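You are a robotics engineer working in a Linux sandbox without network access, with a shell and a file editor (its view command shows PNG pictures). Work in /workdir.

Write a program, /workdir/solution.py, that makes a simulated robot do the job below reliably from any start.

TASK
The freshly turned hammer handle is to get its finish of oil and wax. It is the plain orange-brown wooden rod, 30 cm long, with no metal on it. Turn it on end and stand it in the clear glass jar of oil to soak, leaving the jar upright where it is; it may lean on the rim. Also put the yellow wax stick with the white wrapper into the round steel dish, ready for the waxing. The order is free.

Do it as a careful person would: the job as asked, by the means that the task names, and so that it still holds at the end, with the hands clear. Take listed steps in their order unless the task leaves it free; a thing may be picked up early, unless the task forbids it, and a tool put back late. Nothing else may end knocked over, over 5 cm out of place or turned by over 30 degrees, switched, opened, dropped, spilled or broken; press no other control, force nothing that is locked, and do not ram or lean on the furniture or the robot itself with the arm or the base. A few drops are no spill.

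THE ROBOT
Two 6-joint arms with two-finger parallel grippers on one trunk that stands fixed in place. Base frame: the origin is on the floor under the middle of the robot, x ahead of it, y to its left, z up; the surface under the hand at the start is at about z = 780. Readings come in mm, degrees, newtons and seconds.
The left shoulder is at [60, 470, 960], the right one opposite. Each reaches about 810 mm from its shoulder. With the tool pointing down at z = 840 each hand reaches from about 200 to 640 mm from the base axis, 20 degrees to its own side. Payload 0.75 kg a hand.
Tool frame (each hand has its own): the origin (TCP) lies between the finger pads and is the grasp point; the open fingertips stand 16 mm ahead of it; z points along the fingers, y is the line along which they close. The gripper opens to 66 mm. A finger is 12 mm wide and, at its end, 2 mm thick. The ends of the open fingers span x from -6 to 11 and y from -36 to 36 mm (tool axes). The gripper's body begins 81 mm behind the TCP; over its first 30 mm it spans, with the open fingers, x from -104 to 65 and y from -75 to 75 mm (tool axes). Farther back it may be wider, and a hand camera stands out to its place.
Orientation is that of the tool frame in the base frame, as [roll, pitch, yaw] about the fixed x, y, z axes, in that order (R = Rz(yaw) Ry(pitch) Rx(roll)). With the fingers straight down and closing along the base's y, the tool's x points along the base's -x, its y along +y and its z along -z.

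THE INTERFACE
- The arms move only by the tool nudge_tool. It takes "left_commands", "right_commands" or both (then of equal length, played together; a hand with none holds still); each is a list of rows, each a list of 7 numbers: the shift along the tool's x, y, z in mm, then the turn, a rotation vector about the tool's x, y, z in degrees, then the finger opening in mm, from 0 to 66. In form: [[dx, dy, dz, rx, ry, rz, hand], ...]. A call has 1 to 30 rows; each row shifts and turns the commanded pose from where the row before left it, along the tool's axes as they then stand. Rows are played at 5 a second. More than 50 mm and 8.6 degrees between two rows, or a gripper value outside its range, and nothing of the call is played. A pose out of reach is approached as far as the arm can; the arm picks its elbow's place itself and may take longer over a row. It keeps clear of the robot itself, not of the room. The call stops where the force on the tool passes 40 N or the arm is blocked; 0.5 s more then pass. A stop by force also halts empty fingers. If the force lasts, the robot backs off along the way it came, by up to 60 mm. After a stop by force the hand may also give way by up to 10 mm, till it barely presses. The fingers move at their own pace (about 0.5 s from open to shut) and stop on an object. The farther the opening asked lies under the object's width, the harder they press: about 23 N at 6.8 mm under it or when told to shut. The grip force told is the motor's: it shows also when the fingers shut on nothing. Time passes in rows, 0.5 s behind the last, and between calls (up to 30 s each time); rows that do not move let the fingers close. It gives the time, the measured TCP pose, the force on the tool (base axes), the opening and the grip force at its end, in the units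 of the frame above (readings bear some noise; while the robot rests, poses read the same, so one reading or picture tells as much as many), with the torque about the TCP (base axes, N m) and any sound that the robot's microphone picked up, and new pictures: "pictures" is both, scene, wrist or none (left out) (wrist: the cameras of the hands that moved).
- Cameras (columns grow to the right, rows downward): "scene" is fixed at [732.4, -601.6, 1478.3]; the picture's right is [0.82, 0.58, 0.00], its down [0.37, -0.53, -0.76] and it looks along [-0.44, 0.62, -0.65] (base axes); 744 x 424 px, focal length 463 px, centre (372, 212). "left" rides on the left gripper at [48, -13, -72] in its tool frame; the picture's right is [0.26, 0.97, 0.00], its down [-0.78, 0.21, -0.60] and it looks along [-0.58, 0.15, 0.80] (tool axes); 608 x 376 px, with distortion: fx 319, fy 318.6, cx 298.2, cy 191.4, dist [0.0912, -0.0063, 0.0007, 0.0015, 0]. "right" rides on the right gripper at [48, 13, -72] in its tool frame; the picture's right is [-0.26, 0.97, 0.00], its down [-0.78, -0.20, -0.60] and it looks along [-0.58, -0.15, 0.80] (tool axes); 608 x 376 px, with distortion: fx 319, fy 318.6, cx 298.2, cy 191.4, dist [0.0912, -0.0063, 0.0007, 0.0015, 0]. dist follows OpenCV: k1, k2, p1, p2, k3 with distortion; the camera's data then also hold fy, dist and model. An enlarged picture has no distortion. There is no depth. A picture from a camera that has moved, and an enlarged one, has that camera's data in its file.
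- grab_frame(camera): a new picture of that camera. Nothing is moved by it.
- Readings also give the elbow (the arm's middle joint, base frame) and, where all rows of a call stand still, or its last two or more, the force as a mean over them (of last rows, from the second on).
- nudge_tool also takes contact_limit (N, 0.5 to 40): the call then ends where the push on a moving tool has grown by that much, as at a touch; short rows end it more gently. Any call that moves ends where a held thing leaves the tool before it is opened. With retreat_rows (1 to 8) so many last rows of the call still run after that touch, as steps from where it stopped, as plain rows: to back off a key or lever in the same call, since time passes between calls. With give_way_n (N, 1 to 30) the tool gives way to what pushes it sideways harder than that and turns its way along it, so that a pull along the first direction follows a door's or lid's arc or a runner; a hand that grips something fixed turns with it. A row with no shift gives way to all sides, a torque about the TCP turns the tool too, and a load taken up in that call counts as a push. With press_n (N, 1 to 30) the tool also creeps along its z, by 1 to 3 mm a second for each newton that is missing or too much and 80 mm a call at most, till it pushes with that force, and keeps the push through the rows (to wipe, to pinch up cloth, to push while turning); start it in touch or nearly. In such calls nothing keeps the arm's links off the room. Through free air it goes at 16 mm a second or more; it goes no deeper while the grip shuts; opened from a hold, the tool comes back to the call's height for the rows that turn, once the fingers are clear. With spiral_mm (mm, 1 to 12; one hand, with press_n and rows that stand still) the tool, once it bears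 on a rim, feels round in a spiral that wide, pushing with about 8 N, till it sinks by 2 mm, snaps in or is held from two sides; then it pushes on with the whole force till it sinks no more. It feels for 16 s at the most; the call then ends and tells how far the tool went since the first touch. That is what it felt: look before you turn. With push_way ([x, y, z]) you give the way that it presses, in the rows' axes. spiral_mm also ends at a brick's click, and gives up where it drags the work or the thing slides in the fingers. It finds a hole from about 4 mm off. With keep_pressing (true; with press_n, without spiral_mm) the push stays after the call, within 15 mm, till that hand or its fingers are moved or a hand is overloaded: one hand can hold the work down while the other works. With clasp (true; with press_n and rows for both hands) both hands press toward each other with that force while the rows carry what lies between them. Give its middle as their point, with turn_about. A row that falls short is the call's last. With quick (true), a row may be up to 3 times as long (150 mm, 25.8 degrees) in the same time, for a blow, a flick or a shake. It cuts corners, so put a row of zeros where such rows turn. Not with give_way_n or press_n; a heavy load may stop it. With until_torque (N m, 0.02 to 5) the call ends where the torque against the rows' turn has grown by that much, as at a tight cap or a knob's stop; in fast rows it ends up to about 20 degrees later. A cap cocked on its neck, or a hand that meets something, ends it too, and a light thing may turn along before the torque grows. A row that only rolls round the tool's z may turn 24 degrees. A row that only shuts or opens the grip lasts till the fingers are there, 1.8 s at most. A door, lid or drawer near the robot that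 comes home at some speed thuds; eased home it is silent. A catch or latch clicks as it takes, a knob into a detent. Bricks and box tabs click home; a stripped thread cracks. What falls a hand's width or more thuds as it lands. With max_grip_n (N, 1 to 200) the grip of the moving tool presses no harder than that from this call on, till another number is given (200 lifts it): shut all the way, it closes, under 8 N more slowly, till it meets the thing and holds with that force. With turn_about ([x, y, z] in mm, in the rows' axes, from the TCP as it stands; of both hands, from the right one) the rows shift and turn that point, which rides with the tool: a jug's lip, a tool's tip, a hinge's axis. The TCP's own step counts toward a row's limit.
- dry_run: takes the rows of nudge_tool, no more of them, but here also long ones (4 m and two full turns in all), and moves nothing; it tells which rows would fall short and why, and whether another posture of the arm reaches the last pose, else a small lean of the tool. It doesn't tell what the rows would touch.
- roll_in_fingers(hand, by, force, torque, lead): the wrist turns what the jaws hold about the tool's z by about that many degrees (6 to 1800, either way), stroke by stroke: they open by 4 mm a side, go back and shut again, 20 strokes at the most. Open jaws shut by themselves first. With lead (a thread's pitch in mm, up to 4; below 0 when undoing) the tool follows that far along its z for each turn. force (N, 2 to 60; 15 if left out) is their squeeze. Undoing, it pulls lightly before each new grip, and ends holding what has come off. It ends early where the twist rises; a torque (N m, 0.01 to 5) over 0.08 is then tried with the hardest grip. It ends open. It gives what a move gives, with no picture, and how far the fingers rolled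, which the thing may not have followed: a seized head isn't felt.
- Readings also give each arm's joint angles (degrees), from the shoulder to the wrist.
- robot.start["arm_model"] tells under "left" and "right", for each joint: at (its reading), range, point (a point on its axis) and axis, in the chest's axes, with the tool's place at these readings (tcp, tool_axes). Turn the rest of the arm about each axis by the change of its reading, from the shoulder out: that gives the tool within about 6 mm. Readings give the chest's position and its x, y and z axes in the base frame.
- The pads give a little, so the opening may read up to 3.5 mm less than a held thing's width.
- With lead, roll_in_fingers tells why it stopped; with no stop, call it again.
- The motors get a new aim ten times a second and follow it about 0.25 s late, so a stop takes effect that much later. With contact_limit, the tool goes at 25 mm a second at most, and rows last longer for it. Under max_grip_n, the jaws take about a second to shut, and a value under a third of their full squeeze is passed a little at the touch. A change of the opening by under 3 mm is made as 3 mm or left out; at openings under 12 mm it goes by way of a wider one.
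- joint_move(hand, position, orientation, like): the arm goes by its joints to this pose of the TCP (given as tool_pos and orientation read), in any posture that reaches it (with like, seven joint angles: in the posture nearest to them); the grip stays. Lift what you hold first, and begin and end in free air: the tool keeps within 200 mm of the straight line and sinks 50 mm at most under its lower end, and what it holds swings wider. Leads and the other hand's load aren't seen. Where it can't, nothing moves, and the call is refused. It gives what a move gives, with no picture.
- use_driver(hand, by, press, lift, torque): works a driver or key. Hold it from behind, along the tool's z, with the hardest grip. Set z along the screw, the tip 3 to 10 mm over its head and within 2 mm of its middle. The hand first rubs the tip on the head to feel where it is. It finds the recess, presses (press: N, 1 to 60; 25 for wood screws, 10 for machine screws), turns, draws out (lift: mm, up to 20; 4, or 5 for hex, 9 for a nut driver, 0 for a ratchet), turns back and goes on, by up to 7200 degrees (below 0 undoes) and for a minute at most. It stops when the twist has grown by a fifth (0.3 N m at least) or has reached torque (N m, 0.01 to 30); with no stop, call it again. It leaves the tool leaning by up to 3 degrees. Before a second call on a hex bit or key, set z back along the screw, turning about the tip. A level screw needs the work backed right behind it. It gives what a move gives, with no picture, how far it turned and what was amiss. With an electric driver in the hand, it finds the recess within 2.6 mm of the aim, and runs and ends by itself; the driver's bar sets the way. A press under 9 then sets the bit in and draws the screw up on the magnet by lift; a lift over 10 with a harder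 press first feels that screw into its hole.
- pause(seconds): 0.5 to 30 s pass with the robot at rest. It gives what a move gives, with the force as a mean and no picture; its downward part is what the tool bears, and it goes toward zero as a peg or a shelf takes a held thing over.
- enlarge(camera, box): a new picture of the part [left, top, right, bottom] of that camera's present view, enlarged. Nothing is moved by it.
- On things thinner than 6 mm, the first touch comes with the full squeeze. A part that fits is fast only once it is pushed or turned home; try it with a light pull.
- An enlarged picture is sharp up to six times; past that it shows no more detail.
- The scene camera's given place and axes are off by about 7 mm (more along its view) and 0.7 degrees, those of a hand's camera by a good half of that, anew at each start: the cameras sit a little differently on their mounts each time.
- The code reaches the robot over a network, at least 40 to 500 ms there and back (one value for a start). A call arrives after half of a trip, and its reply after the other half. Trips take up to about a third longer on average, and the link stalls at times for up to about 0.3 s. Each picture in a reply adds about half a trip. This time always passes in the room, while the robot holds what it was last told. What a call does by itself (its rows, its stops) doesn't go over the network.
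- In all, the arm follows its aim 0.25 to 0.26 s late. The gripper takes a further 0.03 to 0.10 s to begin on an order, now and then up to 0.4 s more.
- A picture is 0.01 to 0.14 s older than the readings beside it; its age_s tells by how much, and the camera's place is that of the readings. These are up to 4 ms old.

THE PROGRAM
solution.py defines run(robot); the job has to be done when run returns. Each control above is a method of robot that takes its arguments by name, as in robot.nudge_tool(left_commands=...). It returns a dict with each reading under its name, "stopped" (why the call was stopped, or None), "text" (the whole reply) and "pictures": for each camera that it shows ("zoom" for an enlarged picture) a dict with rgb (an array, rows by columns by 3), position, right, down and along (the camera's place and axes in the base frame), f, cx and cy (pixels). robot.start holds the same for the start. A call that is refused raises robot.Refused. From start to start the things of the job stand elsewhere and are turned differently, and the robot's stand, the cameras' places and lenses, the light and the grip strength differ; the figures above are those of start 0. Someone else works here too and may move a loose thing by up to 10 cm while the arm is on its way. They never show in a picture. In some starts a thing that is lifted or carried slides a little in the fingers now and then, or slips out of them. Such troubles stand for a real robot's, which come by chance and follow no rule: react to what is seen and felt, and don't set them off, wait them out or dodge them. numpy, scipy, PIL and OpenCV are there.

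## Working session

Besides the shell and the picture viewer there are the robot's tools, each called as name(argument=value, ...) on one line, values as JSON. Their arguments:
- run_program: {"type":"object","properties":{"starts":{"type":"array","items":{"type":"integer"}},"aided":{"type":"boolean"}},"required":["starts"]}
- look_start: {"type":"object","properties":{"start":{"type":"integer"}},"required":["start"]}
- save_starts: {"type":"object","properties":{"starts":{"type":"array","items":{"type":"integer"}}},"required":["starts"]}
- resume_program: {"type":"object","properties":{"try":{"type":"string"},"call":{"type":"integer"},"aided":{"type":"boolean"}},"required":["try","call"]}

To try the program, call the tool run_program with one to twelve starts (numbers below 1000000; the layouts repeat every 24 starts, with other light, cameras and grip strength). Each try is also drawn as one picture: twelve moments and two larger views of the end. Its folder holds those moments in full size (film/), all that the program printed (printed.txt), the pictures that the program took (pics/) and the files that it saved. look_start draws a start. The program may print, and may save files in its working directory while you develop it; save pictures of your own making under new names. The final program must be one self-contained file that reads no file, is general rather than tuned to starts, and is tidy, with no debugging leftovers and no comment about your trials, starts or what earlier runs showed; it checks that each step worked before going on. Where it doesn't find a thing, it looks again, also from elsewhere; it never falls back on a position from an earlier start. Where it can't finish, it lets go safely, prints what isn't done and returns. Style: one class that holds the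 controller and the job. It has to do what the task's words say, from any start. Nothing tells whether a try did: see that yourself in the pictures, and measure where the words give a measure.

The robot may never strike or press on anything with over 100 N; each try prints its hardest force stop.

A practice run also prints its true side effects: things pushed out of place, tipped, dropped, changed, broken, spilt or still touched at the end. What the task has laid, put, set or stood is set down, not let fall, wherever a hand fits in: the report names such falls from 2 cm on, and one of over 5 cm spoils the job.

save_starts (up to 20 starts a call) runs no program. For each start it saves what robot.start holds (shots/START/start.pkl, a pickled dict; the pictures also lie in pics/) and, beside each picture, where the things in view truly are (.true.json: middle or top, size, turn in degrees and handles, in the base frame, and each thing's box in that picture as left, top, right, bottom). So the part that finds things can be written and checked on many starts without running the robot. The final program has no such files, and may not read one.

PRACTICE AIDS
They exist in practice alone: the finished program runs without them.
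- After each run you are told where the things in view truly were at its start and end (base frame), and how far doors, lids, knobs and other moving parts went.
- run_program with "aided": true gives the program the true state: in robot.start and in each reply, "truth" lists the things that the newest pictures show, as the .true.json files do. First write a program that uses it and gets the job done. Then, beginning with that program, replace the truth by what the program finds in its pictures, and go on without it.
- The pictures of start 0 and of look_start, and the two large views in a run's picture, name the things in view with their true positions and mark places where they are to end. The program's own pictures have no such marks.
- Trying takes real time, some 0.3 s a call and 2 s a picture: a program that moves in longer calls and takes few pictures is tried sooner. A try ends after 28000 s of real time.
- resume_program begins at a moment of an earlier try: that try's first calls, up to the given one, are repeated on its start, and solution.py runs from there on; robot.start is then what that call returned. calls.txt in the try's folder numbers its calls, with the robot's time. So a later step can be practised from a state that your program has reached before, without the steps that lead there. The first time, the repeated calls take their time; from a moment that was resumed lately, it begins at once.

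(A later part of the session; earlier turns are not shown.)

```bash
cd /workdir/dev && sed -n 520,1010p core.py
```

```text
                               liking=1.5 * ramp(poses[:, 0, 3], 380, 300), heights=OVER_SPOT,
                               retreat=0)

    def litter(self, poses, length, name):
        """The share of the table round each pose of a stick that is covered, as by shavings."""
        area = np.transpose(grid(np.linspace(-length, length, 21), np.linspace(-45, 45, 15),
                                 [-STICKS[name].rest]))
        pixels = self.project(self.overview, place(poses, area))[0]
        return 1 - self.sample(self.overview.bare[..., None], pixels, 0, 0).mean(-1)

    @staticmethod
    def descent(held, goals):
        """Tool poses over each goal, on the way in, at the goal and drawn back from it."""
        tool = goals.poses @ inv(held)
        above = [pose(UP * height) @ tool for height in goals.heights]
        return np.stack(above + [tool, tool @ pose([0, 0, -goals.retreat])], -3)

    def carry_cost(self, hand, held, joints, name, goals):
        """What each goal costs in either wrist posture, for a hand that comes from these joints."""
        stages = self.descent(held, goals)
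        cost, there = self.strain(hand, stages, name, alone=True)
        return cost + goals.liking + abs(there[..., 0, :] - joints).sum(-1) / 250

    def strain(self, hand, tools, name=None, lying=None, alone=False):
        """Cost and joint angles, in either wrist posture, for passing through a row of tool poses.

        The cost grows near the end of the reach or of a joint's range, with a straight wrist and
        close to obstacles. The named stick is the one worked on; it counts only where it lies.
        With alone, the other arm is taken to have made way.
        """
        joints, reach = self.solve(hand, tools)
        balls = self.arm_balls(hand, joints[0], STICKS[name].opening if name else WIDE)
        room = self.room(*balls, name, None if alone else OTHER[hand])
        body = np.s_[..., 2 * len(FINGER_BALLS):]
        room[body] = np.minimum(room, self.over_table(*balls) - 10)[body]
        if lying is not None:
            beside = self.from_stick(name, lying, balls[0]) - balls[1]
            room[body] = np.minimum(room, beside + 5)[body]
        margin = np.minimum(joints - JOINT_RANGE[0], JOINT_RANGE[1] - joints).min(-1)
        cost = 0
        for value, free, limit in ((reach, 540, 588), (margin, 13, 3),
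                                   (abs(joints[..., 4]), 35, 13), (room.min(-1), 28, 6)):
            share = np.maximum((value - free) / (limit - free), 0).max(-1)
            cost = cost + 3 * share ** 2 + 3 * share ** 8
        jump = abs(np.diff(joints, axis=-2)).max((-1, -2), initial=0)
        return cost + 2 * HARD * (jump > 70), joints

    def watch(self, hand, vessel, stages, flip):
        """Bring the free hand's camera to where it sees the load go in, and is not in its way."""
        arm, carrier = self.arms[hand], OTHER[hand]
        target = self.things[vessel][:3, 3] + UP * VESSELS[vessel].height
        heading, slope, distance = grid(range(0, 360, 12), (28, 38, 48, 58), (250, 310, 370, 440))
        middle = target - UP * 0.35 * VESSELS[vessel].height
        tools, sight = self.viewpoints(hand, middle, heading, slope, distance)
        cost, joints = self.strain(hand, tools[:, None], self.load.name)
        own = self.arm_balls(hand, joints[0, :, 0], WIDE)
        there = self.solve(carrier, stages)[0][flip]
        coming = np.linspace(self.arms[carrier].joints, there[0], 7)[1:-1]
        points = target + np.vstack([disc(UP, 40, 40), np.outer((-40, 35, 70), UP)])
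        eyes, scene = (tools @ arm.mount)[:, :3, 3], self.lens['scene'].pose[:3, 3]
        for angles in there[:2]:
            cost += 4 * self.hidden(eyes, points, *self.arm_balls(carrier, angles, WIDE))
        cost += (5 * self.hidden(scene, points, *own)
                 + 6 * (sight @ (stages[0] @ self.load.held)[:3, 0]) ** 4
                 + 3 * (sight @ unit(target - scene)) ** 4
                 + 40 * ramp(self.from_carrier(there, *own), 70, 10) ** 2
                 + 10 * ramp(self.from_carrier(coming, *own), 80, 20)
                 + ((distance - 280) / 130) ** 2 + ((slope - 40) / 25) ** 2
                 + abs(joints[:, :, 0] - arm.joints).sum(-1) / 300)
        if cost.min() > HARD:
            return self.park(hand)
        self.set_fingers(hand, WIDE)
        self.travel(hand, joints[np.unravel_index(cost.argmin(), cost.shape)][0])

    def viewpoints(self, hand, target, heading, slope, distance):
        """Tool poses that put a point into the part of the picture that the fingers leave free."""
        mount = self.arms[hand].mount
        rotation = turn('ZY', heading, 115 + slope)
        sight = rotation @ mount[:3, :3] @ unit(np.array([0, -0.2, 1]))
        return pose(target - sight * distance[:, None] - rotation @ mount[:3, 3], rotation), sight

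    @staticmethod
    def hidden(eye, points, balls, radii):
        """The share of the points that the balls hide from an eye."""
        rays = (points - eye[..., None, :])[..., None, :]
        balls = (balls - eye[..., None, :])[..., None, :, :]
        along = np.clip((balls * rays).sum(-1) / (rays ** 2).sum(-1), 0, 1)
        return (norm(balls - along[..., None] * rays, axis=-1) < radii).any(-1).mean(-1)

    def routes(self, hand, goal, daring):
        """Lists of joint angles that lead to the goal clear of everything, the best first."""
        arm, found = self.arms[hand], []
        for stops, count in ((0, 1), (1, 150), (2, 200)):
            share = np.sort(self.dice.random((count, stops, 1)), 1)
            detour = self.dice.normal([0, -20, 0, 0, 0, 0], [15, 12, 18, 20, 20, 25],
                                      (count, stops, 6))
            detour *= self.dice.uniform(0, daring, (count, 1, 1))
            vias = arm.joints + share * (goal - arm.joints) + detour
            vias = np.clip(vias, JOINT_RANGE[0] + 8, JOINT_RANGE[1] - 8)
            vias[..., 2] = np.maximum(vias[..., 2], 35)
            nodes = np.concatenate([np.tile(arm.joints, (count, 1, 1)), vias,
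                                    np.tile(goal, (count, 1, 1))], 1)
            share = np.linspace(0, 1, 24 - 6 * stops)[:, None]
            path = nodes[:, :-1, None] + share * np.diff(nodes, axis=1)[:, :, None]
            path = path.reshape(count, -1, 6)
            tools = self.forward(hand, path)[0]
            room = self.room_on_the_way(hand, path, tools)
            strides = np.diff(tools[..., :3, 3], axis=1, prepend=tools[:, :1, :3, 3])
            way = np.cumsum(norm(strides, axis=-1), 1)
            wanted = np.minimum(room[:, :1] + way / 5,
                                room[:, -1:].clip(15) + (way[:, -1:] - way) / 5)
            lack = (np.minimum(wanted, 40) - room).max(1).clip(0)
            cost = way[:, -1] + abs(np.diff(nodes, axis=1)).sum((1, 2)) + 60 * stops + 40 * lack
            if self.load and self.load.hand == hand:
                # What slips from the fingers should land on the bench, and not fall far.
                cost += 2 * (tools[..., 2, 3].max(1) + (300 - tools[..., 0, 3].min(1)).clip(0))
            cost[(lack > 20) | (vias[..., 4] ** 2 < 100).any(1)] = np.inf
            if stops == 0 and lack[0] < 3:
                yield nodes[0, 1:]
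            else:
                found += [(cost[i], nodes[i, 1:]) for i in np.argsort(cost)[:3] if cost[i] < np.inf]
        yield from (nodes for _, nodes in sorted(found, key=lambda route: route[0]))

    def room_on_the_way(self, hand, joints, tools):
        """How far the arm, and what it carries, stay from everything at these joint angles."""
        name = self.load.name if self.load and self.load.hand == hand else None
        balls, radii = self.arm_balls(hand, joints, self.arms[hand].gap)
        room = np.minimum(self.room(balls, radii, name, OTHER[hand]),
                          self.over_table(balls, radii) - 10).min(-1)
        if name:
            load, radius = self.load_balls(tools)
            links = slice(-2 * len(LINK_BALLS), None)
            own = norm(load[..., None, :] - balls[..., None, links, :], axis=-1) - radii[links]
            near = [self.room(load, radius, name, OTHER[hand]), self.over_table(load, radius),
                    own.min(-1) + 15 - radius]
            if name == 'wax' and 'jar' in self.things:
                # The wax is not carried over the open oil.
                near.append(norm(load[..., :2] - self.things['jar'][:2, 3], axis=-1) - 35)
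            room = np.minimum(room, np.min(near, (0, -1)))
        return room

    def room(self, balls, radii, but, other=None):
        """How far each ball is from the robot's stand, the things but one, and the other arm."""
        gaps = np.hypot((balls[..., 0] - STAND_FRONT).clip(0), (balls[..., 2] - STAND_TOP).clip(0))
        if other:
            arm = self.arms[other]
            for centre, radius in zip(*self.arm_balls(other, arm.joints, arm.gap, coarse=True)):
                gaps = np.minimum(gaps, norm(balls - centre, axis=-1) - radius)
        for name, thing in self.things.items():
            if name in VESSELS:
                vessel, away = VESSELS[name], balls - thing[:3, 3]
                wall = np.interp(away[..., 2], (0, vessel.height), (vessel.base, vessel.rim))
                gaps = np.minimum(gaps, np.hypot(norm(away[..., :2], axis=-1) - wall,
                                                 (away[..., 2] - vessel.height).clip(0)) - 2)
            elif name != but:
                gaps = np.minimum(gaps, self.from_stick(name, thing, balls))
        return gaps - radii

    def from_carrier(self, joints, balls, radii):
        """How close a set of balls gets to the load and its arm at any of these joint angles."""
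        hand = self.load.hand
        arm, sizes = self.arm_balls(hand, joints, WIDE)
        load, size = self.load_balls(self.forward(hand, joints)[0])
        sizes = np.r_[sizes, np.full(load.shape[1], size + 5)]
        gaps = norm(balls[..., None, None, :] - np.hstack([arm, load]), axis=-1) - sizes
        return (gaps.min((-1, -2)) - radii).min(-1)

    @staticmethod
    def over_table(balls, radii):
        return balls[..., 2] - radii - TABLE

    @staticmethod
    def from_stick(name, thing, points):
        stick = STICKS[name]
        local = abs((points - thing[:3, 3]) @ thing[:3, :3]) - [stick.half - 12, 0, 0]
        return norm(local.clip(0), axis=-1) - stick.radius

    def arm_balls(self, hand, joints, gap, coarse=False):
        """Centres and radii of balls that fill the fingers, the gripper and the arm's links."""
        tool, elbow, wrist = self.forward(hand, joints)
        finger = FINGER_BALLS + [0, gap / 2, 0, 0]
        gripper = np.vstack([finger, finger * [1, -1, 1, 1], BODY_BALLS])
        if coarse:
            gripper = np.array([[0, 0, -15, 50], [-70, 0, -105, 50], [10, -40, -85, 55],
                                [10, 40, -85, 55], [0, 0, -150, 45]])
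        links = [start[..., None, :] + LINK_BALLS * (end - start)[..., None, :]
                 for start, end in ((wrist, elbow), (elbow, self.arms[hand].shoulder))]
        return (np.concatenate([place(tool, gripper[:, :3])] + links, -2),
                np.r_[gripper[:, 3], np.repeat([42, 50], len(LINK_BALLS))])

    @staticmethod
    def stick_balls(name, poses):
        stick = STICKS[name]
        axis = np.outer(np.linspace(-1, 1, 11) * (stick.half - 8), [1, 0, 0])
        return place(poses, axis), stick.radius

    def load_balls(self, tools):
        return self.stick_balls(self.load.name, tools @ self.load.held)

    # ------------------------------------------------------------------------------ kinematics

    def correct(self, hand, tool):
        """Take note of where the tool truly is at the present reading."""
        arm = self.arms[hand]
        arm.shift = tool[:3, 3] - arm.reading[:3, 3]
        arm.twist = arm.reading[:3, :3].T @ tool[:3, :3]
        arm.located = True

    def corrected(self, hand, reading):
        """Where the tool truly is when the motors read this pose."""
        arm = self.arms[hand]
        return pose(reading[..., :3, 3] + arm.shift, reading[..., :3, :3] @ arm.twist)

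    def as_read(self, hand, tool):
        arm = self.arms[hand]
        return pose(tool[..., :3, 3] - arm.shift, tool[..., :3, :3] @ arm.twist.T)

    def tool(self, hand):
        return self.corrected(hand, self.arms[hand].reading)

    def forward(self, hand, joints):
        """The tool's pose, the elbow and the wrist at these joint angles."""
        arm, mirror = self.arms[hand], -SIDE[hand]
        swing, lift, bend, roll, pitch, spin = np.moveaxis(joints, -1, 0)
        elbow = arm.shoulder + UPPER_ARM * turn('ZY', mirror * swing, lift + ELBOW_BEND)[..., 2]
        forearm = turn('ZY', mirror * swing, lift + bend)
        wrist = elbow + FOREARM * forearm[..., 2]
        rotation = forearm @ turn('ZYZ', mirror * roll, pitch, mirror * spin)
        tool = self.corrected(hand, pose(wrist + HAND * rotation[..., 2], rotation))
        return tool, elbow + arm.shift, wrist + arm.shift

    def solve(self, hand, tool):
        """Joint angles for a tool pose in both wrist postures, and the wrist's reach."""
        reading, mirror = self.as_read(hand, tool), -SIDE[hand]
        wrist = reading[..., :3, 3] - HAND * reading[..., :3, 2] - self.arms[hand].shoulder
        reach = norm(wrist, axis=-1)
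        swing = np.degrees(np.arctan2(wrist[..., 1], wrist[..., 0]))
        lean, inner, outer = np.degrees(np.arccos(np.clip([
            wrist[..., 2] / reach,
            (UPPER_ARM ** 2 + reach ** 2 - FOREARM ** 2) / (2 * UPPER_ARM * reach),
            (FOREARM ** 2 + reach ** 2 - UPPER_ARM ** 2) / (2 * FOREARM * reach)], -1, 1)))
        lift, bend = lean - inner - ELBOW_BEND, inner + outer + ELBOW_BEND
        rest = np.swapaxes(turn('ZY', swing, lean + outer), -1, -2) @ reading[..., :3, :3]
        postures = []
        for sign in (1, -1):
            roll = np.degrees(np.arctan2(sign * rest[..., 1, 2], sign * rest[..., 0, 2]))
            pitch = sign * np.degrees(np.arccos(np.clip(rest[..., 2, 2], -1, 1)))
            spin = np.degrees(np.arctan2(sign * rest[..., 2, 1], -sign * rest[..., 2, 0]))
            postures.append(np.stack([mirror * swing, lift, bend, mirror * roll, pitch,
                                      mirror * spin], -1))
        return np.array(postures), reach

    # ---------------------------------------------------------------------------------- moving

    def note(self, reply, mover=None):
        """Take over the readings of a reply, and notice when the load has left the fingers."""
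        for hand, arm in self.arms.items():
            rotation = Rotation.from_euler('xyz', reply[f'{hand}_orientation'], degrees=True)
            arm.reading = pose(reply[f'{hand}_tool_pos'], rotation.as_matrix())
            arm.joints = np.delete(reply[f'{hand}_joint angles'], 2)    # the third is fixed
            arm.gap = reply[f'{hand}_finger_gap']
            arm.pressing = reply[f'{hand}_ft_force'][2] > PRESSING
            if mover is None or (hand == mover and reply['stopped']):
                arm.aim = arm.reading[:3, :3]       # the orientation that is commanded
        if self.load:
            name, hand = self.load.name, self.load.hand
            if self.arms[hand].gap < EMPTY:
                self.load = None
                self.forget(name)
                raise RuntimeError(f'the {name} slipped out of the fingers')
            self.things[name] = self.tool(hand) @ self.load.held

    def nudge(self, hand, steps):
        """Play steps, each a pose in the frame of the one before; tells if they were stopped."""
        arm = self.arms[hand]
        spins = Rotation.from_matrix(steps[:, :3, :3]).as_rotvec(degrees=True)
        rows = np.c_[steps[:, :3, 3], spins, np.full(len(steps), arm.opening)]
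        reply = self.robot.nudge_tool(**{f'{hand}_commands': rows.round(3).tolist()})
        for step in steps:
            arm.aim = arm.aim @ step[:3, :3]
        self.note(reply, hand)
        return bool(reply['stopped'])

    def set_fingers(self, hand, opening):
        arm = self.arms[hand]
        if opening != arm.opening:
            arm.opening = opening
            for _ in range(3):      # a stop by force halts the fingers too
                if not self.nudge(hand, pose(np.zeros((4, 3)))):
                    break

    def push(self, hand, shift, spin=np.zeros(3), step=15.0):
        """Move the commanded pose by a shift and a spin in the base's axes."""
        count = int(np.clip(np.ceil(max(norm(shift) / step, np.degrees(norm(spin)) / 4)), 1, 29))
        start = pose(rotation=self.arms[hand].aim)
        path = np.array([moved(start, share * shift, share * spin)
                         for share in (*np.linspace(0, 1, count + 1), 1)])
        return self.nudge(hand, inv(path[:-1]) @ path[1:])

    def glide(self, hand, goal, tolerance, foot=None, gentle=False, headroom=15, spare=6):
        """Move in a straight line, and make up for the joints' give until the readings agree.

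        What counts is the tool's origin or, if given, a point of the load; it may stay above the
        goal by the headroom. A hand that comes down on something eases off and stays there. It
        fails if it stays further off than the tolerance and the spare together.
        """
        point = np.zeros(3) if foot is None else place(self.load.held, foot)[0]
        stops, before = 0, np.zeros(3)
        for attempt in range(8):
            tool = self.tool(hand)
            miss, spin = (place(goal, point) - place(tool, point))[0], offset(tool, goal)[1]
            if -headroom < miss[2] < min(headroom, 8):
                miss[2] = 0
            askew = np.degrees(norm(spin)) > (1.5 if attempt == 0 else max(2.5, tolerance))
            if attempt > 0 and self.arms[hand].pressing:
                self.push(hand, UP * 7)
                break
            if stops > 1 or attempt == 7 or (norm(miss) < tolerance and not askew):
                break
            # An arm that has overshot would swing back as far, so it gets half the correction.
            overshot, before = miss @ before < -0.5 * before @ before, miss
            turned = (place(moved(tool, spin=spin * askew), point) - place(tool, point))[0]
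            stops += self.push(hand, miss / (1 + overshot) - turned, spin * askew,
                               step=7 if gentle else 15)
        if norm(miss) > tolerance + spare:
            raise RuntimeError(f'the {hand} hand stays {norm(miss):.0f} mm short of its goal')

    def withdraw(self, hand, goal):
        """Move in a straight line into free air, where going a little too far does no harm."""
        way = offset(self.tool(hand), goal)[0]
        for _ in range(4):
            shift, spin = offset(self.tool(hand), goal)
            if shift @ way <= 15 * norm(way):
                return
            self.push(hand, shift, spin)

    def sink(self, hand, height):
        """Go down by about this much, until the hand no longer follows; then ease off.

        The force readings are mostly the joints' friction, so they cannot tell of a light touch.
        """
        lag, moving = 0, False
        while height > -25 and lag < (32 if self.arms[hand].pressing else 45):
            stride, before = np.clip(height - 8, 7, 20), self.tool(hand)[2, 3]
            self.push(hand, -UP * stride, step=4)
            sunk = before - self.tool(hand)[2, 3]
            height, lag = height - sunk, lag + stride - sunk
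            if moving and sunk < 0.35 * stride:
                break
            if sunk > 0.7 * stride:
                lag, moving = 0, True
        self.push(hand, UP * min(lag + 4, 16))

    def travel(self, hand, goal):
        """Go through free air by the joints."""
        arm = self.arms[hand]
        if abs(goal - arm.joints).max() < 5:
            return
        arm.located = False     # the readings are off in another way in another posture
        for attempt, daring in enumerate((1, 1, 1.4, 1.8, 1.4, 1.8)):
            for route in self.routes(hand, goal, daring):
                start = arm.joints
                for joints in route:
                    # The robot often refuses to pass a straight wrist, which rows can do.
                    by_rows = attempt > 0 or joints[4] * arm.joints[4] < 0
                    if not (self.swing(hand, joints) or (by_rows and self.follow(hand, joints))):
                        break
                else:
                    return
                if abs(arm.joints - start).max() > 2:
                    break
        raise RuntimeError(f'the {hand} arm finds no free way')

    def swing(self, hand, joints):
        """One move by the joints; false if the robot will not make it."""
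        joints = joints - [0, SAG, 0, 0, 0, 0]
        reading = self.as_read(hand, self.forward(hand, joints)[0])
        angles = Rotation.from_matrix(reading[:3, :3]).as_euler('xyz', degrees=True)
        try:
            reply = self.robot.joint_move(hand=hand, position=reading[:3, 3].tolist(),
                                          orientation=angles.tolist(),
                                          like=np.insert(joints, 2, 0).tolist())
        except self.robot.Refused:
            return False
        self.arms[hand].aim = reading[:3, :3]
        self.note(reply, hand)
        if reply['stopped']:
            raise RuntimeError(f'the {hand} arm was stopped: {reply["stopped"]}')
        return True

    def follow(self, hand, joints):
        """The same move by the joints, played as rows; false if the arm does not get there."""
        arm = self.arms[hand]
        count = int(abs(joints - arm.joints) @ [2, 2, 1.5, 1, 1, 1] / 6.5) + 1
        path = self.as_read(hand, self.forward(hand, np.linspace(arm.joints, joints, count + 1))[0])
        steps = inv(path[:-1]) @ path[1:]
        for first in range(0, count, 30):
            if self.nudge(hand, steps[first:first + 30]):
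                raise RuntimeError(f'the {hand} arm was stopped on its way')
        return abs(joints - arm.joints).max() < 12

    def arrive(self, hand, tool, flip, lift=0):
        """Travel to a pose, or to above it with the shoulder raised by some degrees."""
        self.travel(hand, self.solve(hand, tool)[0][flip] - [0, lift, 0, 0, 0, 0])

    def park(self, hand):
        """Take a hand out of the other's way and out of the scene camera's view of the table."""
        spots = np.array([[250, 380, 1100], [190, 280, 1100], [130, 280, 1100]])
        tools = pose(spots * [1, SIDE[hand], 1], turn('ZY', -25 * SIDE[hand], 180))
        balls, radii = self.arm_balls(hand, self.solve(hand, tools)[0][0], WIDE)
        table = np.transpose(grid(range(260, 680, 30), range(-420, 300, 30), [TABLE]))
        hides = self.hidden(self.lens['scene'].pose[:3, 3], table, balls, radii + 15)
        self.arrive(hand, tools[hides.argmin()], 0)

    # ----------------------------------------------------------------------------------- finding

    def calibrate(self, hand):
        """Find how the camera sits on the gripper from where it sees the fingertips."""
        view, tool = self.view(hand), self.tool(hand)
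        view.clear[:] = 1
        view.clear[int(self.project(view, place(tool, -12 * UP))[0][0, 1]):] = 0
        shape = self.finger_shape(self.arms[hand].gap, 50, 0.02)
        sight, fits = unit(tool[:3, 3] - view.pose[:3, 3]), []
        for depth in range(-15, 16, 5):
            guesses = [moved(tool, sight * depth)]
            guess = self.search(view, shape, guesses, disc(sight, 12, 1.5), 1.5)[0]
            fits.append(self.refine(view, shape, guess, np.array([4, 4, 4, 0.4, 0.4, 0.4]), 3))

        def contrast_at_tips(fit):      # the fingers' long edges fit at wrong depths too
            points, normals, _ = self.outline(view, shape, fit.pose, 1.0)
            pixels = self.project(view, place(fit.pose, points))[0]
            inner, outer = (self.sample(view.maps, pixels + k * normals, BLACK, 0) for k in (-3, 3))
            return np.clip(inner - outer, 0, 0.6)[points[:, 2] > 8].mean()

        fit = max(fits, key=contrast_at_tips)
        if fit.score > 0.5:
            self.arms[hand].mount = inv(fit.pose) @ view.pose

    def survey(self):
        """Find all things, with the hands out of the way."""
        first = self.overview is None
        for hand in () if first else SIDE:
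            self.park(hand)
        self.overview = self.view('scene')
        for name, stick in STICKS.items():
            if name in self.done and self.in_vessel('scene', name):
                self.confirm('scene', stick.vessel, self.things[stick.vessel])
            else:
                self.find(stick.vessel, whole=self.overview)
                self.find(name, whole=self.overview)
        for hand, arm in self.arms.items():
            if first:
                self.look({}, [hand], landmarks=True)
                arm.usual = arm.shift, arm.twist
            # What was learnt from a load, which may have sat askew, holds no longer.
            arm.shift, arm.twist = arm.usual

    def refresh(self):
        """Check on the things that the scene camera can see; true if one had to be found anew."""
        names = [name for name in self.things if name not in self.done and self.doubt[name] < 5
                 and not (self.load and self.load.name == name)]
        changed = False
        for name in names:
            before = self.things[name]
            view = self.view('scene', {name: before})
            if self.load:
                view = self.past_load(view, self.things[self.load.name])
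            in_view = self.match(view, SHAPES[name], before, 2).seen > 0.6
            if in_view and not self.confirm('scene', name, before, view):
                self.find(name)
            if name not in self.things:
                return True
            shift, spin = offset(before, self.things[name])
            changed |= norm(shift) > 10 or (name in STICKS and np.degrees(norm(spin)) > 8)
        return changed

    def seek_load_and_vessel(self):
        """Take the load aside, so that it and its vessel are in plain view, and find both anew."""
        name, hand = self.load.name, self.load.hand
        self.back_out()
        self.park(OTHER[hand])
        aside = self.arms[hand].joints - np.outer((15, 25, 35, -20, 0), [1, 0, 0, 0, 0, 0])
        room = self.room_on_the_way(hand, aside, self.forward(hand, aside)[0])
        self.travel(hand, aside[np.minimum(room, 30).argmax()])
        self.find(STICKS[name].vessel)
        self.look({name: 60}, ['scene', hand])

    def find(self, name, whole=None):
        """Look for a thing where it was, on the table and in its vessel, from ever new places."""
        self.done.discard(name)
        for camera in self.lookouts():
```

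```bash
cd /workdir/dev && sed -n 1010,1490p core.py
```

```text
        for camera in self.lookouts():
            score = name in self.things and self.confirm(camera, name, self.things[name])
            plain = PROOF[name] + 0.15
            for guess in self.scan(whole or self.view(camera), name) if score < plain else ():
                if score < plain:
                    score = max(score, self.confirm(camera, name, guess, rival=score))
            if (name in STICKS and self.in_vessel(camera, name, score)) or score:
                return
            whole = None
        self.things.pop(name, None)
        if self.load and name == STICKS[self.load.name].vessel:
            raise RuntimeError(f'the {name} is nowhere to be seen')

    def lookouts(self):
        """The scene camera; the same with the hands aside; the hands, moved over the table."""
        yield 'scene'
        free = [hand for hand in SIDE if not (self.load and self.load.hand == hand)]
        for hand in free:
            self.park(hand)
        yield 'scene'
        for x, y in ((450, 60), (580, -40), (400, -100), (520, 260)):
            for hand in free:
                target = np.array([x, y * SIDE[hand], TABLE])
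                tools, _ = self.viewpoints(hand, target, *grid(range(0, 360, 20), (50, 60), [380]))
                cost, joints = self.strain(hand, tools[:, None])
                cost = cost + abs(joints[:, :, 0] - self.arms[hand].joints).sum(-1) / 300
                if cost.min() < EASY:
                    self.set_fingers(hand, WIDE)
                    self.travel(hand, joints[np.unravel_index(cost.argmin(), cost.shape)][0])
                    yield hand
                    self.park(hand)

    @staticmethod
    def resting(name):
        return TABLE + (STICKS[name].rest if name in STICKS else 0)

    def scan(self, view, name):
        """The likeliest poses for a thing anywhere on the table."""
        shape = SHAPES[name]
        anchor = shape[0][1].mean(0) * [name != 'handle', 0, 1]
        middle = np.array([520, -100, self.resting(name)])
        shifts = disc(UP, 560, 4.0)
        shifts = shifts[abs(shifts[:, 0]) < 320]
        colour = view.maps[..., shape[0][0]]
        sizes = 3 if name in STICKS else int(view.f / 24), int(view.f / 14)
        blurred = np.dstack([cv2.blur(colour, (size, size)) for size in sizes])
        pixels = self.project(view, middle + anchor * UP + shifts)[0]
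        here, around = (self.sample(blurred, pixels, k, 0) for k in (0, 1))
        count = np.clip((here > 0.4).sum(), 1, 4000 if name in STICKS else None)
        shifts = shifts[np.argsort((here <= 0.4) + around - here)[:count]]
        headings = np.arange(0, 360, {'handle': 3, 'wax': 8}.get(name, 360))
        guesses = pose(middle, turn('Z', headings)) @ pose(anchor * [-1, 0, 0])
        return self.search(view, shape, guesses, shifts, 4.0, 4)

    def confirm(self, camera, name, guess, view=None, rival=0):
        """Fit a thing on the table near a guess; if it is there, keep the pose, give a score."""
        view, scene = view or self.view(camera, {name: guess}), camera == 'scene'
        play = ON_TABLE * (1 if scene else [1, 1, 15, 4, 4, 1])
        shifts, fits = disc(UP, 16 if scene else 32, 2.0), []
        if name == 'handle':
            shifts = shifts + 2 * np.outer(shifts @ guess[:3, 0], guess[:3, 0])
        for end in (0, 180) if name in STICKS else [0]:
            guesses = [moved(guess, spin=UP * np.radians(end + angle))
                       for angle in (range(-8, 9, 2) if name in STICKS else [0])]
            best = self.search(view, SHAPES[name], guesses, shifts, 2.0)[0]
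            fits.append(self.refine(view, SHAPES[name], best, play))
        fit = max(fits, key=lambda fit: fit.score)
        proof = PROOF[name] / np.sqrt(np.clip(fit.seen / 0.7, 0.1, 1))      # more if partly hidden
        if fit.score < max(proof, rival) or fit.seen < 0.4 or not self.filled(name, fit):
            return 0
        heading = np.degrees(np.arctan2(fit.pose[1, 0], fit.pose[0, 0])) * (name in STICKS)
        found = pose(np.r_[fit.pose[:2, 3], self.resting(name)], turn('Z', heading))
        vessel = self.things.get(STICKS[name].vessel) if name in STICKS else None
        if vessel is not None and self.from_stick(name, found, vessel[:3, 3]) < 20:
            return 0        # it cannot lie on the table where its vessel stands
        self.things[name], self.doubt[name] = found, 1.5 if scene else 25
        return fit.score

    def filled(self, name, fit):
        """Whether a fitted outline has the thing's colour within it."""
        colour, part = SHAPES[name][0]
        inner = [part.mean(0) + share * (part - part.mean(0)) for share in (0.3, 0.55, 0.8)]
        pixels = self.project(fit.view, place(fit.pose, np.vstack(inner)))[0]
        pixels = pixels[self.sample(fit.view.clear[..., None], pixels, 0, 0) > 0]
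        return self.sample(fit.view.maps, pixels, colour, 0).sum() >= 0.42 * len(pixels)

    def in_vessel(self, camera, name, rival=0):
        """Whether a stick is seen resting in its vessel, with a better score than a rival place."""
        stick = STICKS[name]
        if stick.vessel not in self.things:
            return False
        vessel, middle = VESSELS[stick.vessel], self.things[stick.vessel][:3, 3]
        if name == 'handle':
            upright, lean, heading = grid((90, -90), range(0, 21, 5), range(0, 360, 20))
            rotation = turn('ZY', heading, upright + lean)
            rising = rotation[..., 0] * np.sign(rotation[:, 2:, 0])
            position = UP * (vessel.floor + 55) + rising * (stick.half - 55)
        else:
            slope, heading = grid(range(-32, 33, 8), range(0, 360, 12))
            rotation, position = turn('ZY', heading, slope), UP * (vessel.floor + 31)
        guesses = pose(middle + position, rotation)
        view = self.view(camera, {stick.vessel: self.things[stick.vessel], name: guesses[0]})
        sight = unit(middle - view.pose[:3, 3])
        shifts = disc(sight, 21 if camera == 'scene' else 39, 3.0)
        likeliest = [self.search(view, SHAPES[name], some, shifts, 3.0)[0]
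                     for some in np.array_split(guesses, 2 if name == 'handle' else 3)]
        fit = max((self.refine(view, SHAPES[name], guess, IN_VESSEL) for guess in likeliest),
                  key=lambda fit: fit.score)
        if fit.score < max(PROOF[name] - 0.2, rival) or fit.seen < 0.4:
            return False
        self.things[name] = fit.pose
        self.done.add(name)
        return True

    def look(self, wanted, cameras, landmarks=False):
        """Fit the hands' true poses and the load's to new pictures; true if all wanted is seen.

        Each wanted thing comes with the distance within which it is sought. With landmarks, the
        other things on the table are used too, where they are plainly seen.
        """
        if self.load and self.load.name in wanted:
            # A short stick tells little of the hand's twist, and errors in it must not add up.
            arm = self.arms[self.load.hand]
            arm.twist = arm.usual[1]
            self.things[self.load.name] = self.tool(self.load.hand) @ self.load.held
        others = [name for name in self.things if landmarks and name not in (*wanted, *self.done)]
        poses = self.reconcile(self.sightings(wanted, others, cameras))
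        for key, found in poses.items():
            if key in SIDE:
                self.correct(key, found)
            else:
                self.things[key] = found
        if self.load and self.load.name in poses:
            hand, found = self.load.hand, poses[self.load.name]
            self.load.held = self.centred(inv(self.tool(hand)) @ found)
            self.correct(hand, found @ inv(self.load.held))
        return set(wanted) <= set(poses)

    def sightings(self, wanted, others, cameras):
        """Names and fits of things in new pictures; none if a vessel has plainly left its place."""
        carried = self.load.name if self.load else None
        framed = {name: self.things[name] for name in wanted}
        views = [self.view(camera, framed if camera == 'scene' else None) for camera in cameras]
        sightings = []
        for view in views:
            if carried and carried not in wanted:
                view = self.past_load(view, self.things[carried])
            for name in (*wanted, *others):
                fit = self.spot(view, name, wanted.get(name, 15))
                proven = (fit.seen > (0.45 if name in VESSELS and self.adrift(view) else 0.25)
                          and fit.score > (0.48 if name in wanted else 0.65))
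                gone = view.camera == 'scene' and fit.seen > 0.6 and fit.score < 0.35
                if proven and (name == carried or self.filled(name, fit)):
                    sightings.append((name, fit))
                elif gone and name in VESSELS:
                    return []
                if name == carried:
                    view = self.past_load(view, fit.pose)
        return sightings

    def reconcile(self, sightings):
        """The poses of things and hands by the best-proven group of sightings that agree."""
        groups = [group for count in range(len(sightings))
                  for group in combinations(sightings, count + 1)]
        groups.sort(key=lambda group: -sum(fit.score * fit.seen for _, fit in group))
        for group in groups:
            priors = self.priors(group)
            poses = {key: prior for key, (prior, _) in priors.items()}
            for noise in (20, 8, 3, 1.5):
                self.adjust(group, poses, priors, noise)
            for reach in (3, 2, 1.5):
                checked = [(name, self.match(fit.view, SHAPES[name], poses[name], reach))
                           for name, fit in group]
                self.adjust(checked, poses, priors, 0.6)
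            kept = [after.score / before.score for (_, before), (_, after) in zip(group, checked)]
            leaps = [norm(offset(self.tool(key), poses[key])[0]) for key in poses if key in SIDE]
            if min(kept) > 0.6 and max(leaps, default=0) < 4 * HAND_PLAY[0]:
                return poses
        return {}

    def priors(self, sightings):
        """Where the hands and things in the sightings are thought to be, and how firmly."""
        priors = {fit.view.camera: (self.tool(fit.view.camera), HAND_PLAY)
                  for _, fit in sightings if fit.view.camera != 'scene'}
        # Only the scene camera can tell that a thing is elsewhere and not the hand.
        placed = [name for name, fit in sightings if fit.view.camera == 'scene']
        for name, _ in sightings:
            doubt = 1 if name in placed else self.doubt[name] / 20
            play = ON_TABLE * [doubt, doubt, 1, 1, 1, doubt]
            if self.load and name == self.load.name:
                located = self.arms[self.load.hand].located
                play = IN_HAND[name] * np.repeat([0.4 if located else 1, 1], 3)
            priors[name] = (self.things[name], play)
        return priors

    def adrift(self, view):
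        """Whether a picture is from a hand that has seen nothing known since it travelled."""
        return view.camera in SIDE and not self.arms[view.camera].located

    def spot(self, view, name, slack):
        """The best fit of a thing in one picture, near where it is expected."""
        guesses, play, count = [self.things[name]], IN_PICTURE, 1
        ray = guesses[0][:3, 3] - view.pose[:3, 3]
        sight = unit(ray)
        if self.load and self.load.name == name:
            slipped = pose(rotation=turn('Y', np.linspace(-0.5, 0.5, 11) * slack))
            guesses, play = self.tool(self.load.hand) @ slipped @ self.load.held, IN_HAND[name]
        elif self.adrift(view):
            count = 3 if name in VESSELS else 1
            slack += min(norm(ray), 400) * (0.16 if name in VESSELS else 0.12)
        guesses = [moved(guess, spin=sight * np.radians(angle))
                   for guess in guesses for angle in np.linspace(-1, 1, 7) * min(9, slack / 4)]
        guesses = self.search(view, SHAPES[name], guesses, disc(sight, slack, 3.0), 3.0, count)
        # A wrong fit gets by more easily where little of its outline can be checked.
        return max((self.refine(view, SHAPES[name], guess, play) for guess in guesses),
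                   key=lambda fit: fit.score * min(fit.seen, 0.8) * (1 + self.filled(name, fit)))

    # ---------------------------------------------------------------------------------- pictures

    @staticmethod
    def optics(picture):
        axes = Rotation.from_matrix(np.c_[picture['right'], picture['down'], picture['along']])
        return SimpleNamespace(pose=pose(picture['position'], axes.as_matrix()),
                               f=float(picture['f']),
                               centre=np.float32([picture['cx'], picture['cy']]) - 0.5)

    @staticmethod
    def hues(rgb):
        """Red over green, green over blue, and brightness, all as logarithms."""
        red, green, blue = np.moveaxis(np.log(rgb.astype(np.float32) + 6), -1, 0)
        return red - green, green - blue, green

    def wood_hue(self, lens, rgb):
        """The hues of the bench, from the part of a picture that shows its middle."""
        bench = np.transpose(grid(range(300, 600, 4), range(-350, 150, 4), [TABLE]))
        pixels = self.project(lens, bench)[0]
        colours = np.transpose([self.sample(rgb, pixels, channel, 0) for channel in range(3)])
        red, yellow, light = self.hues(colours)
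        wood = (red > 0.1) & (yellow > 0.3) & (light > 4.4) & (colours[:, 0] < 250)
        return (np.median(red[wood]), np.median(yellow[wood])) if wood.any() else (0.3, 0.6)

    def view(self, camera, things=None):
        """A new picture, enlarged round the given things, with its features and what hides it."""
        size, lens = np.array(self.size[camera]), self.lens[camera]
        if camera in SIDE:
            lens.pose = self.tool(camera) @ self.arms[camera].mount
        low, high, depth = 0 * size, size, np.inf
        if things:
            pixels, depths = self.project(lens, np.vstack(
                [place(thing, part) for name, thing in things.items() for _, part in SHAPES[name]]))
            depth = depths.mean()
            half = np.maximum(np.ptp(pixels, axis=0) / 2 + 60 * lens.f / max(depth, 60), size / 12)
            half = np.minimum(half, size / 2)
            middle = np.clip((pixels.min(0) + pixels.max(0)) / 2, half, size - half)
            low, high = middle - half, middle + half
        box = [int(edge) for edge in (*low, *high)]
        picture = self.robot.enlarge(camera=camera, box=box)['pictures']['zoom']
        view = self.optics(picture)
        view.camera, view.rgb = camera, picture['rgb']
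        if camera in SIDE:
            view.pose = lens.pose
        self.add_features(view)
        self.mask_arms(view, depth)
        return view

    def add_features(self, view):
        """Maps of how each pixel differs from the bench's wood, whatever the light."""
        red, yellow, light = self.hues(view.rgb)
        red, yellow = red - self.wood[view.camera][0], yellow - self.wood[view.camera][1]
        # Where the red is overexposed, it is made up from the yellow that goes with it.
        red = np.where(view.rgb[..., 0] < 250, red, np.maximum(red, yellow))
        wood = (abs(red) < 0.08) & (abs(yellow) < 0.17)
        if wood.mean() > 0.05:
            red, yellow, light = (hue - np.median(hue[wood]) for hue in (red, yellow, light))
        else:
            light = light - np.percentile(light, 75)
        # The oil is dark amber but where it mirrors a lamp; such a patch is wider than a shaving.
        amber = ramp(yellow - light, 0.3, 1.2) * ramp(yellow, -0.1, 0.15)
        width = int(6 * view.f / max(view.pose[2, 3] - TABLE, 200)) | 1
        sheen = cv2.morphologyEx(ramp(-red - yellow, 0.3, 0.55) * ramp(light, -0.7, -0.4),
                                 cv2.MORPH_OPEN, np.ones((width, width)))
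        maps = {ORANGE: ramp(red, 0.04, 0.28) * ramp(light, -1.8, -1.3),
                YELLOW: ramp(red + 0.3 * yellow, -0.02, 0.13) * ramp(light, -1.5, -1.1),
                WHITE: ramp(-red - yellow, 0.03, 0.38) * ramp(light, -1.2, -0.6),
                GREY: ramp(-red - yellow, 0.2, 0.5), DARKER: -4 * light,
                BLACK: ramp(-light, 0.3, 1.0), OIL: np.maximum(amber, sheen)}
        view.maps = np.float32(np.dstack([maps[feature] for feature in sorted(maps)]))
        view.bare = np.float32((abs(red) < 0.08) & (abs(yellow) < 0.17) & (light > -0.8))

    def mask_arms(self, view, depth):
        """Mark the pixels that the robot's own parts cover, as far as they lie before a depth."""
        view.clear = np.ones(view.rgb.shape[:2], np.uint8)
        for hand, arm in self.arms.items():
            if hand == view.camera:
                fingers = self.finger_shape(arm.gap, 66, 0.3)
                self.paint(view.clear, 0, view, fingers, self.tool(hand), view.f / 40)
                continue
            balls, radii = self.arm_balls(hand, arm.joints, arm.gap)
            for pixel, distance, radius in zip(*self.project(view, balls), radii):
                if radius < distance < depth + 10:
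                    size = int((radius + 3) * view.f / distance)
                    cv2.circle(view.clear, np.int32(pixel), size, 0, -1)

    def past_load(self, view, load):
        """The same view without the load, and with a wider margin round all that hides it."""
        view = SimpleNamespace(**{**vars(view), 'clear': view.clear.copy()})
        depth = self.project(view, load[:3, 3])[1]
        if depth > 30:
            self.paint(view.clear, 0, view, SHAPES[self.load.name], load, 1)
        width = 2 * int(5 * view.f / max(depth, 300)) + 1
        view.clear = cv2.erode(view.clear, np.ones((width, width)))
        return view

    def paint(self, image, value, view, shape, thing, border):
        for _, part in shape:
            hull = cv2.convexHull(np.int32(self.project(view, place(thing, part))[0].round()))
            cv2.fillConvexPoly(image, hull, value)
            cv2.polylines(image, [hull], True, value, int(border))

    @staticmethod
    def finger_shape(gap, length, flare):
        tip = np.array([[x, gap / 2 + y, 16] for x in (-2.1, 7.4) for y in (0, 1.6)])
        root = tip + length * np.array([[x, y, -1] for x in (-0.18, 0.33) for y in (0, flare)])
        return [(BLACK, np.vstack([tip, root]) * [1, side, 1]) for side in (1, -1)]

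    @staticmethod
    def project(view, points):
        eye = view.pose.astype(points.dtype)
        local = (points - eye[:3, 3]) @ eye[:3, :3]
        depth = np.maximum(local[..., 2], 1.0)
        return local[..., :2] * (view.f / depth)[..., None] + view.centre, depth

    @staticmethod
    def sample(maps, pixels, features, outside):
        height, width = maps.shape[:2]
        column, row = np.moveaxis(np.int32(np.floor(pixels + 0.5)), -1, 0)
        inside = (column >= 0) & (column < width) & (row >= 0) & (row < height)
        return np.where(inside, maps[row * inside, column * inside, features], outside)

    def outline(self, view, shape, thing, step):
        """Points along a shape's outline in a picture, their outward normals and their features."""
        eye, parts = (inv(thing) @ view.pose)[:3, 3], []
        for feature, cloud in shape:
            pixels, depth = self.project(view, place(thing, cloud))
            if depth.min() > 12:
                hull = cv2.convexHull(np.float32(pixels), returnPoints=False)[:, 0]
                edges = np.roll(pixels[hull], -1, 0) - pixels[hull]
                parts.append(SimpleNamespace(feature=feature, ring=cloud[hull], pixels=pixels[hull],
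                                             normals=unit(edges[:, ::-1] * [1, -1] + 1e-9),
                                             distance=norm(cloud.mean(0) - eye)))
        opaque = shape[-1][0] != DARKER      # a vessel's inner outline shows within its outer one
        points, normals, features = [np.zeros((0, 3))], [np.zeros((0, 2))], [np.zeros(0, int)]
        for part in parts:
            sides = np.roll(part.ring, -1, 0) - part.ring
            lengths = norm(sides, axis=1)
            ends = np.cumsum(lengths)
            stations = np.arange(step / 2, ends[-1], step)
            side = np.searchsorted(ends, stations)
            share = 1 - (ends[side] - stations) / lengths[side]
            line = part.ring[side] + sides[side] * share[:, None]
            pixels, depth = self.project(view, place(thing, line))
            beyond = pixels + part.normals[side] * (view.f / depth)[:, None]
            shown = np.ones(len(line), bool)
            for other in parts:
                covers = other.feature == part.feature or other.distance < part.distance
                if opaque and other is not part and covers:
                    shown &= ((beyond[:, None] - other.pixels) * other.normals).sum(-1).max(1) > 0
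            points.append(line[shown])
            normals.append(part.normals[side][shown])
            features.append(np.full(shown.sum(), part.feature))
        return np.vstack(points), np.vstack(normals), np.concatenate(features)

    def search(self, view, shape, guesses, shifts, step, count=1):
        """Of all guesses with all shifts, those whose outline has the most contrast across it."""
        scale = view.f / max(self.project(view, guesses[0][:3, 3])[1], 60)
        maps = cv2.GaussianBlur(view.maps, (0, 0), max(0.4, 0.35 * step * scale))
        maps[view.clear == 0] = np.nan
        scores = np.zeros((len(guesses), len(shifts)))
        for guess, score in zip(guesses, scores):
            points, normals, features = self.outline(view, shape, guess, 6.0)
            if len(points) < 8:
                continue
            shifted = np.float32(place(guess, points)) + np.float32(shifts)[:, None]
            pixels, depth = self.project(view, shifted)
            across = np.float32(normals) * (0.9 * step * view.f / np.maximum(depth, 30))[..., None]
            contrast = np.clip(self.sample(maps, pixels - across, features, np.nan)
                               - self.sample(maps, pixels + across, features, np.nan), -0.4, 1)
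            seen = np.isfinite(contrast).sum(1)
            score[:] = np.nansum(contrast, 1) / np.maximum(seen, 0.6 * len(points))
        found = []
        for _ in range(count):
            guess, shift = np.unravel_index(scores.argmax(), scores.shape)
            found.append(moved(guesses[guess], shifts[shift]))
            scores[:, norm(shifts - shifts[shift], axis=1) < 10 * step] = -1
        return found

    def match(self, view, shape, thing, reach):
        """Pair outline points with edges within reach; the score is the share that lie on one."""
        points, normals, features = self.outline(view, shape, thing, 3.0)
        pixels, depth = self.project(view, place(thing, points))
        fit = SimpleNamespace(view=view, pose=thing, points=points[:0], score=0.0, seen=0.0)
        if len(points) < 8:
            return fit
        scale = view.f / np.maximum(depth, 30)
        width, span = max(1.2, 0.5 * np.median(scale)), max(2.5, reach * np.median(scale))
        offsets = np.arange(-span, span + 0.01, 0.5)

        def across(image, shift):
            at = np.float32(pixels[:, None] + normals[:, None] * (offsets + shift)[:, None])
            return cv2.remap(image, at[..., 0], at[..., 1], cv2.INTER_LINEAR)

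        clear = (across(view.clear, -width) & across(view.clear, width)).all(1) & (depth > 20)
        steps = np.zeros((len(points), len(offsets)), np.float32)
        for feature in set(features):
            image = np.ascontiguousarray(view.maps[..., feature])
            contrast = sum(across(image, -k * width) - across(image, k * width)
                           for k in (0.5, 1, 1.5)) / 3
            steps[features == feature] = contrast[features == feature]
        peaks, inner = np.zeros_like(steps), steps[:, 1:-1]
        peaks[:, 1:-1] = inner * ((inner >= steps[:, :-2]) & (inner > steps[:, 2:]))
        best = (np.tanh(peaks) * (1 - 0.5 * (offsets / span) ** 2)).argmax(1)
        strength = ramp(peaks[np.arange(len(points)), best], 0.12, 0.45) * clear
        found = np.flatnonzero(strength)
        before, peak, after = (steps[found, best[found] + k] for k in (-1, 0, 1))
        gaps = offsets[best[found]] + 0.25 * (before - after) / (before - 2 * peak + after - 1e-9)
        fit.points, fit.normals, fit.weights = points[found], normals[found], strength[found]
        fit.pixels = pixels[found] + fit.normals * gaps[:, None]
        fit.seen = clear.mean()
        votes = ramp(steps[:, abs(offsets) <= max(1.5, np.median(scale))].max(1), 0.12, 0.45)
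        fit.score = votes[clear].sum() / max(clear.sum(), 0.4 * len(points))
        return fit

    def refine(self, view, shape, guess, play, reach=5.0):
        """Draw a shape's outline onto the edges in one picture."""
        poses = {'thing': guess}
        for reach in (reach, 0.7 * reach, 3, 2, 1.5):
            self.adjust([('thing', self.match(view, shape, poses['thing'], reach))], poses,
                        {'thing': (guess, play)}, max(0.6, reach / 3))
        return self.match(view, shape, poses['thing'], 1.5)

    def adjust(self, sightings, poses, priors, noise):
        """Robust least squares: move things and hands until outlines lie on their matched edges."""
        slots = {key: slice(6 * k, 6 * k + 6) for k, key in enumerate(priors)}
        firmness = block_diag(*[guess[:3, :3] / spread ** 2 @ guess[:3, :3].T
                                for guess, play in priors.values()
                                for spread in (play[:3], np.radians(play[3:]))])

        def follow_hands():
            for _, fit in sightings:
                if fit.view.camera in priors:
                    fit.view.pose = poses[fit.view.camera] @ self.arms[fit.view.camera].mount

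        for _ in range(3):
            follow_hands()
            normal = firmness.copy()
            pull = firmness @ np.ravel([offset(poses[key], priors[key][0]) for key in priors])
            for name, fit in sightings:
                if not len(fit.points):
                    continue
                view, points = fit.view, place(poses[name], fit.points)
                pixels, depth = self.project(view, points)
                errors = ((fit.pixels - pixels) * fit.normals).sum(1) * depth / view.f
                inward = ((view.centre - pixels) * fit.normals).sum(1) / view.f
                ways = np.c_[fit.normals, inward] @ view.pose[:3, :3].T
                spread = np.maximum(noise, 0.6 * depth / view.f)
                weights = fit.weights / (spread ** 2 + errors ** 2) * min(1, 30 / len(errors))
                slopes = np.zeros((len(errors), len(pull)))
                for key, sign in ((name, 1), (view.camera, -1)):
                    if key in priors:
                        levers = np.cross(points - poses[key][:3, 3], ways)
                        slopes[:, slots[key]] = sign * np.c_[ways, levers]
                normal += slopes.T @ (slopes * weights[:, None])
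                pull += slopes.T @ (weights * errors)
            change = np.linalg.solve(normal, pull)
            for key, slot in slots.items():
                poses[key] = moved(poses[key], *change[slot].reshape(2, 3))
        follow_hands()


def run(robot):
    FinishingJob(robot).run()
```

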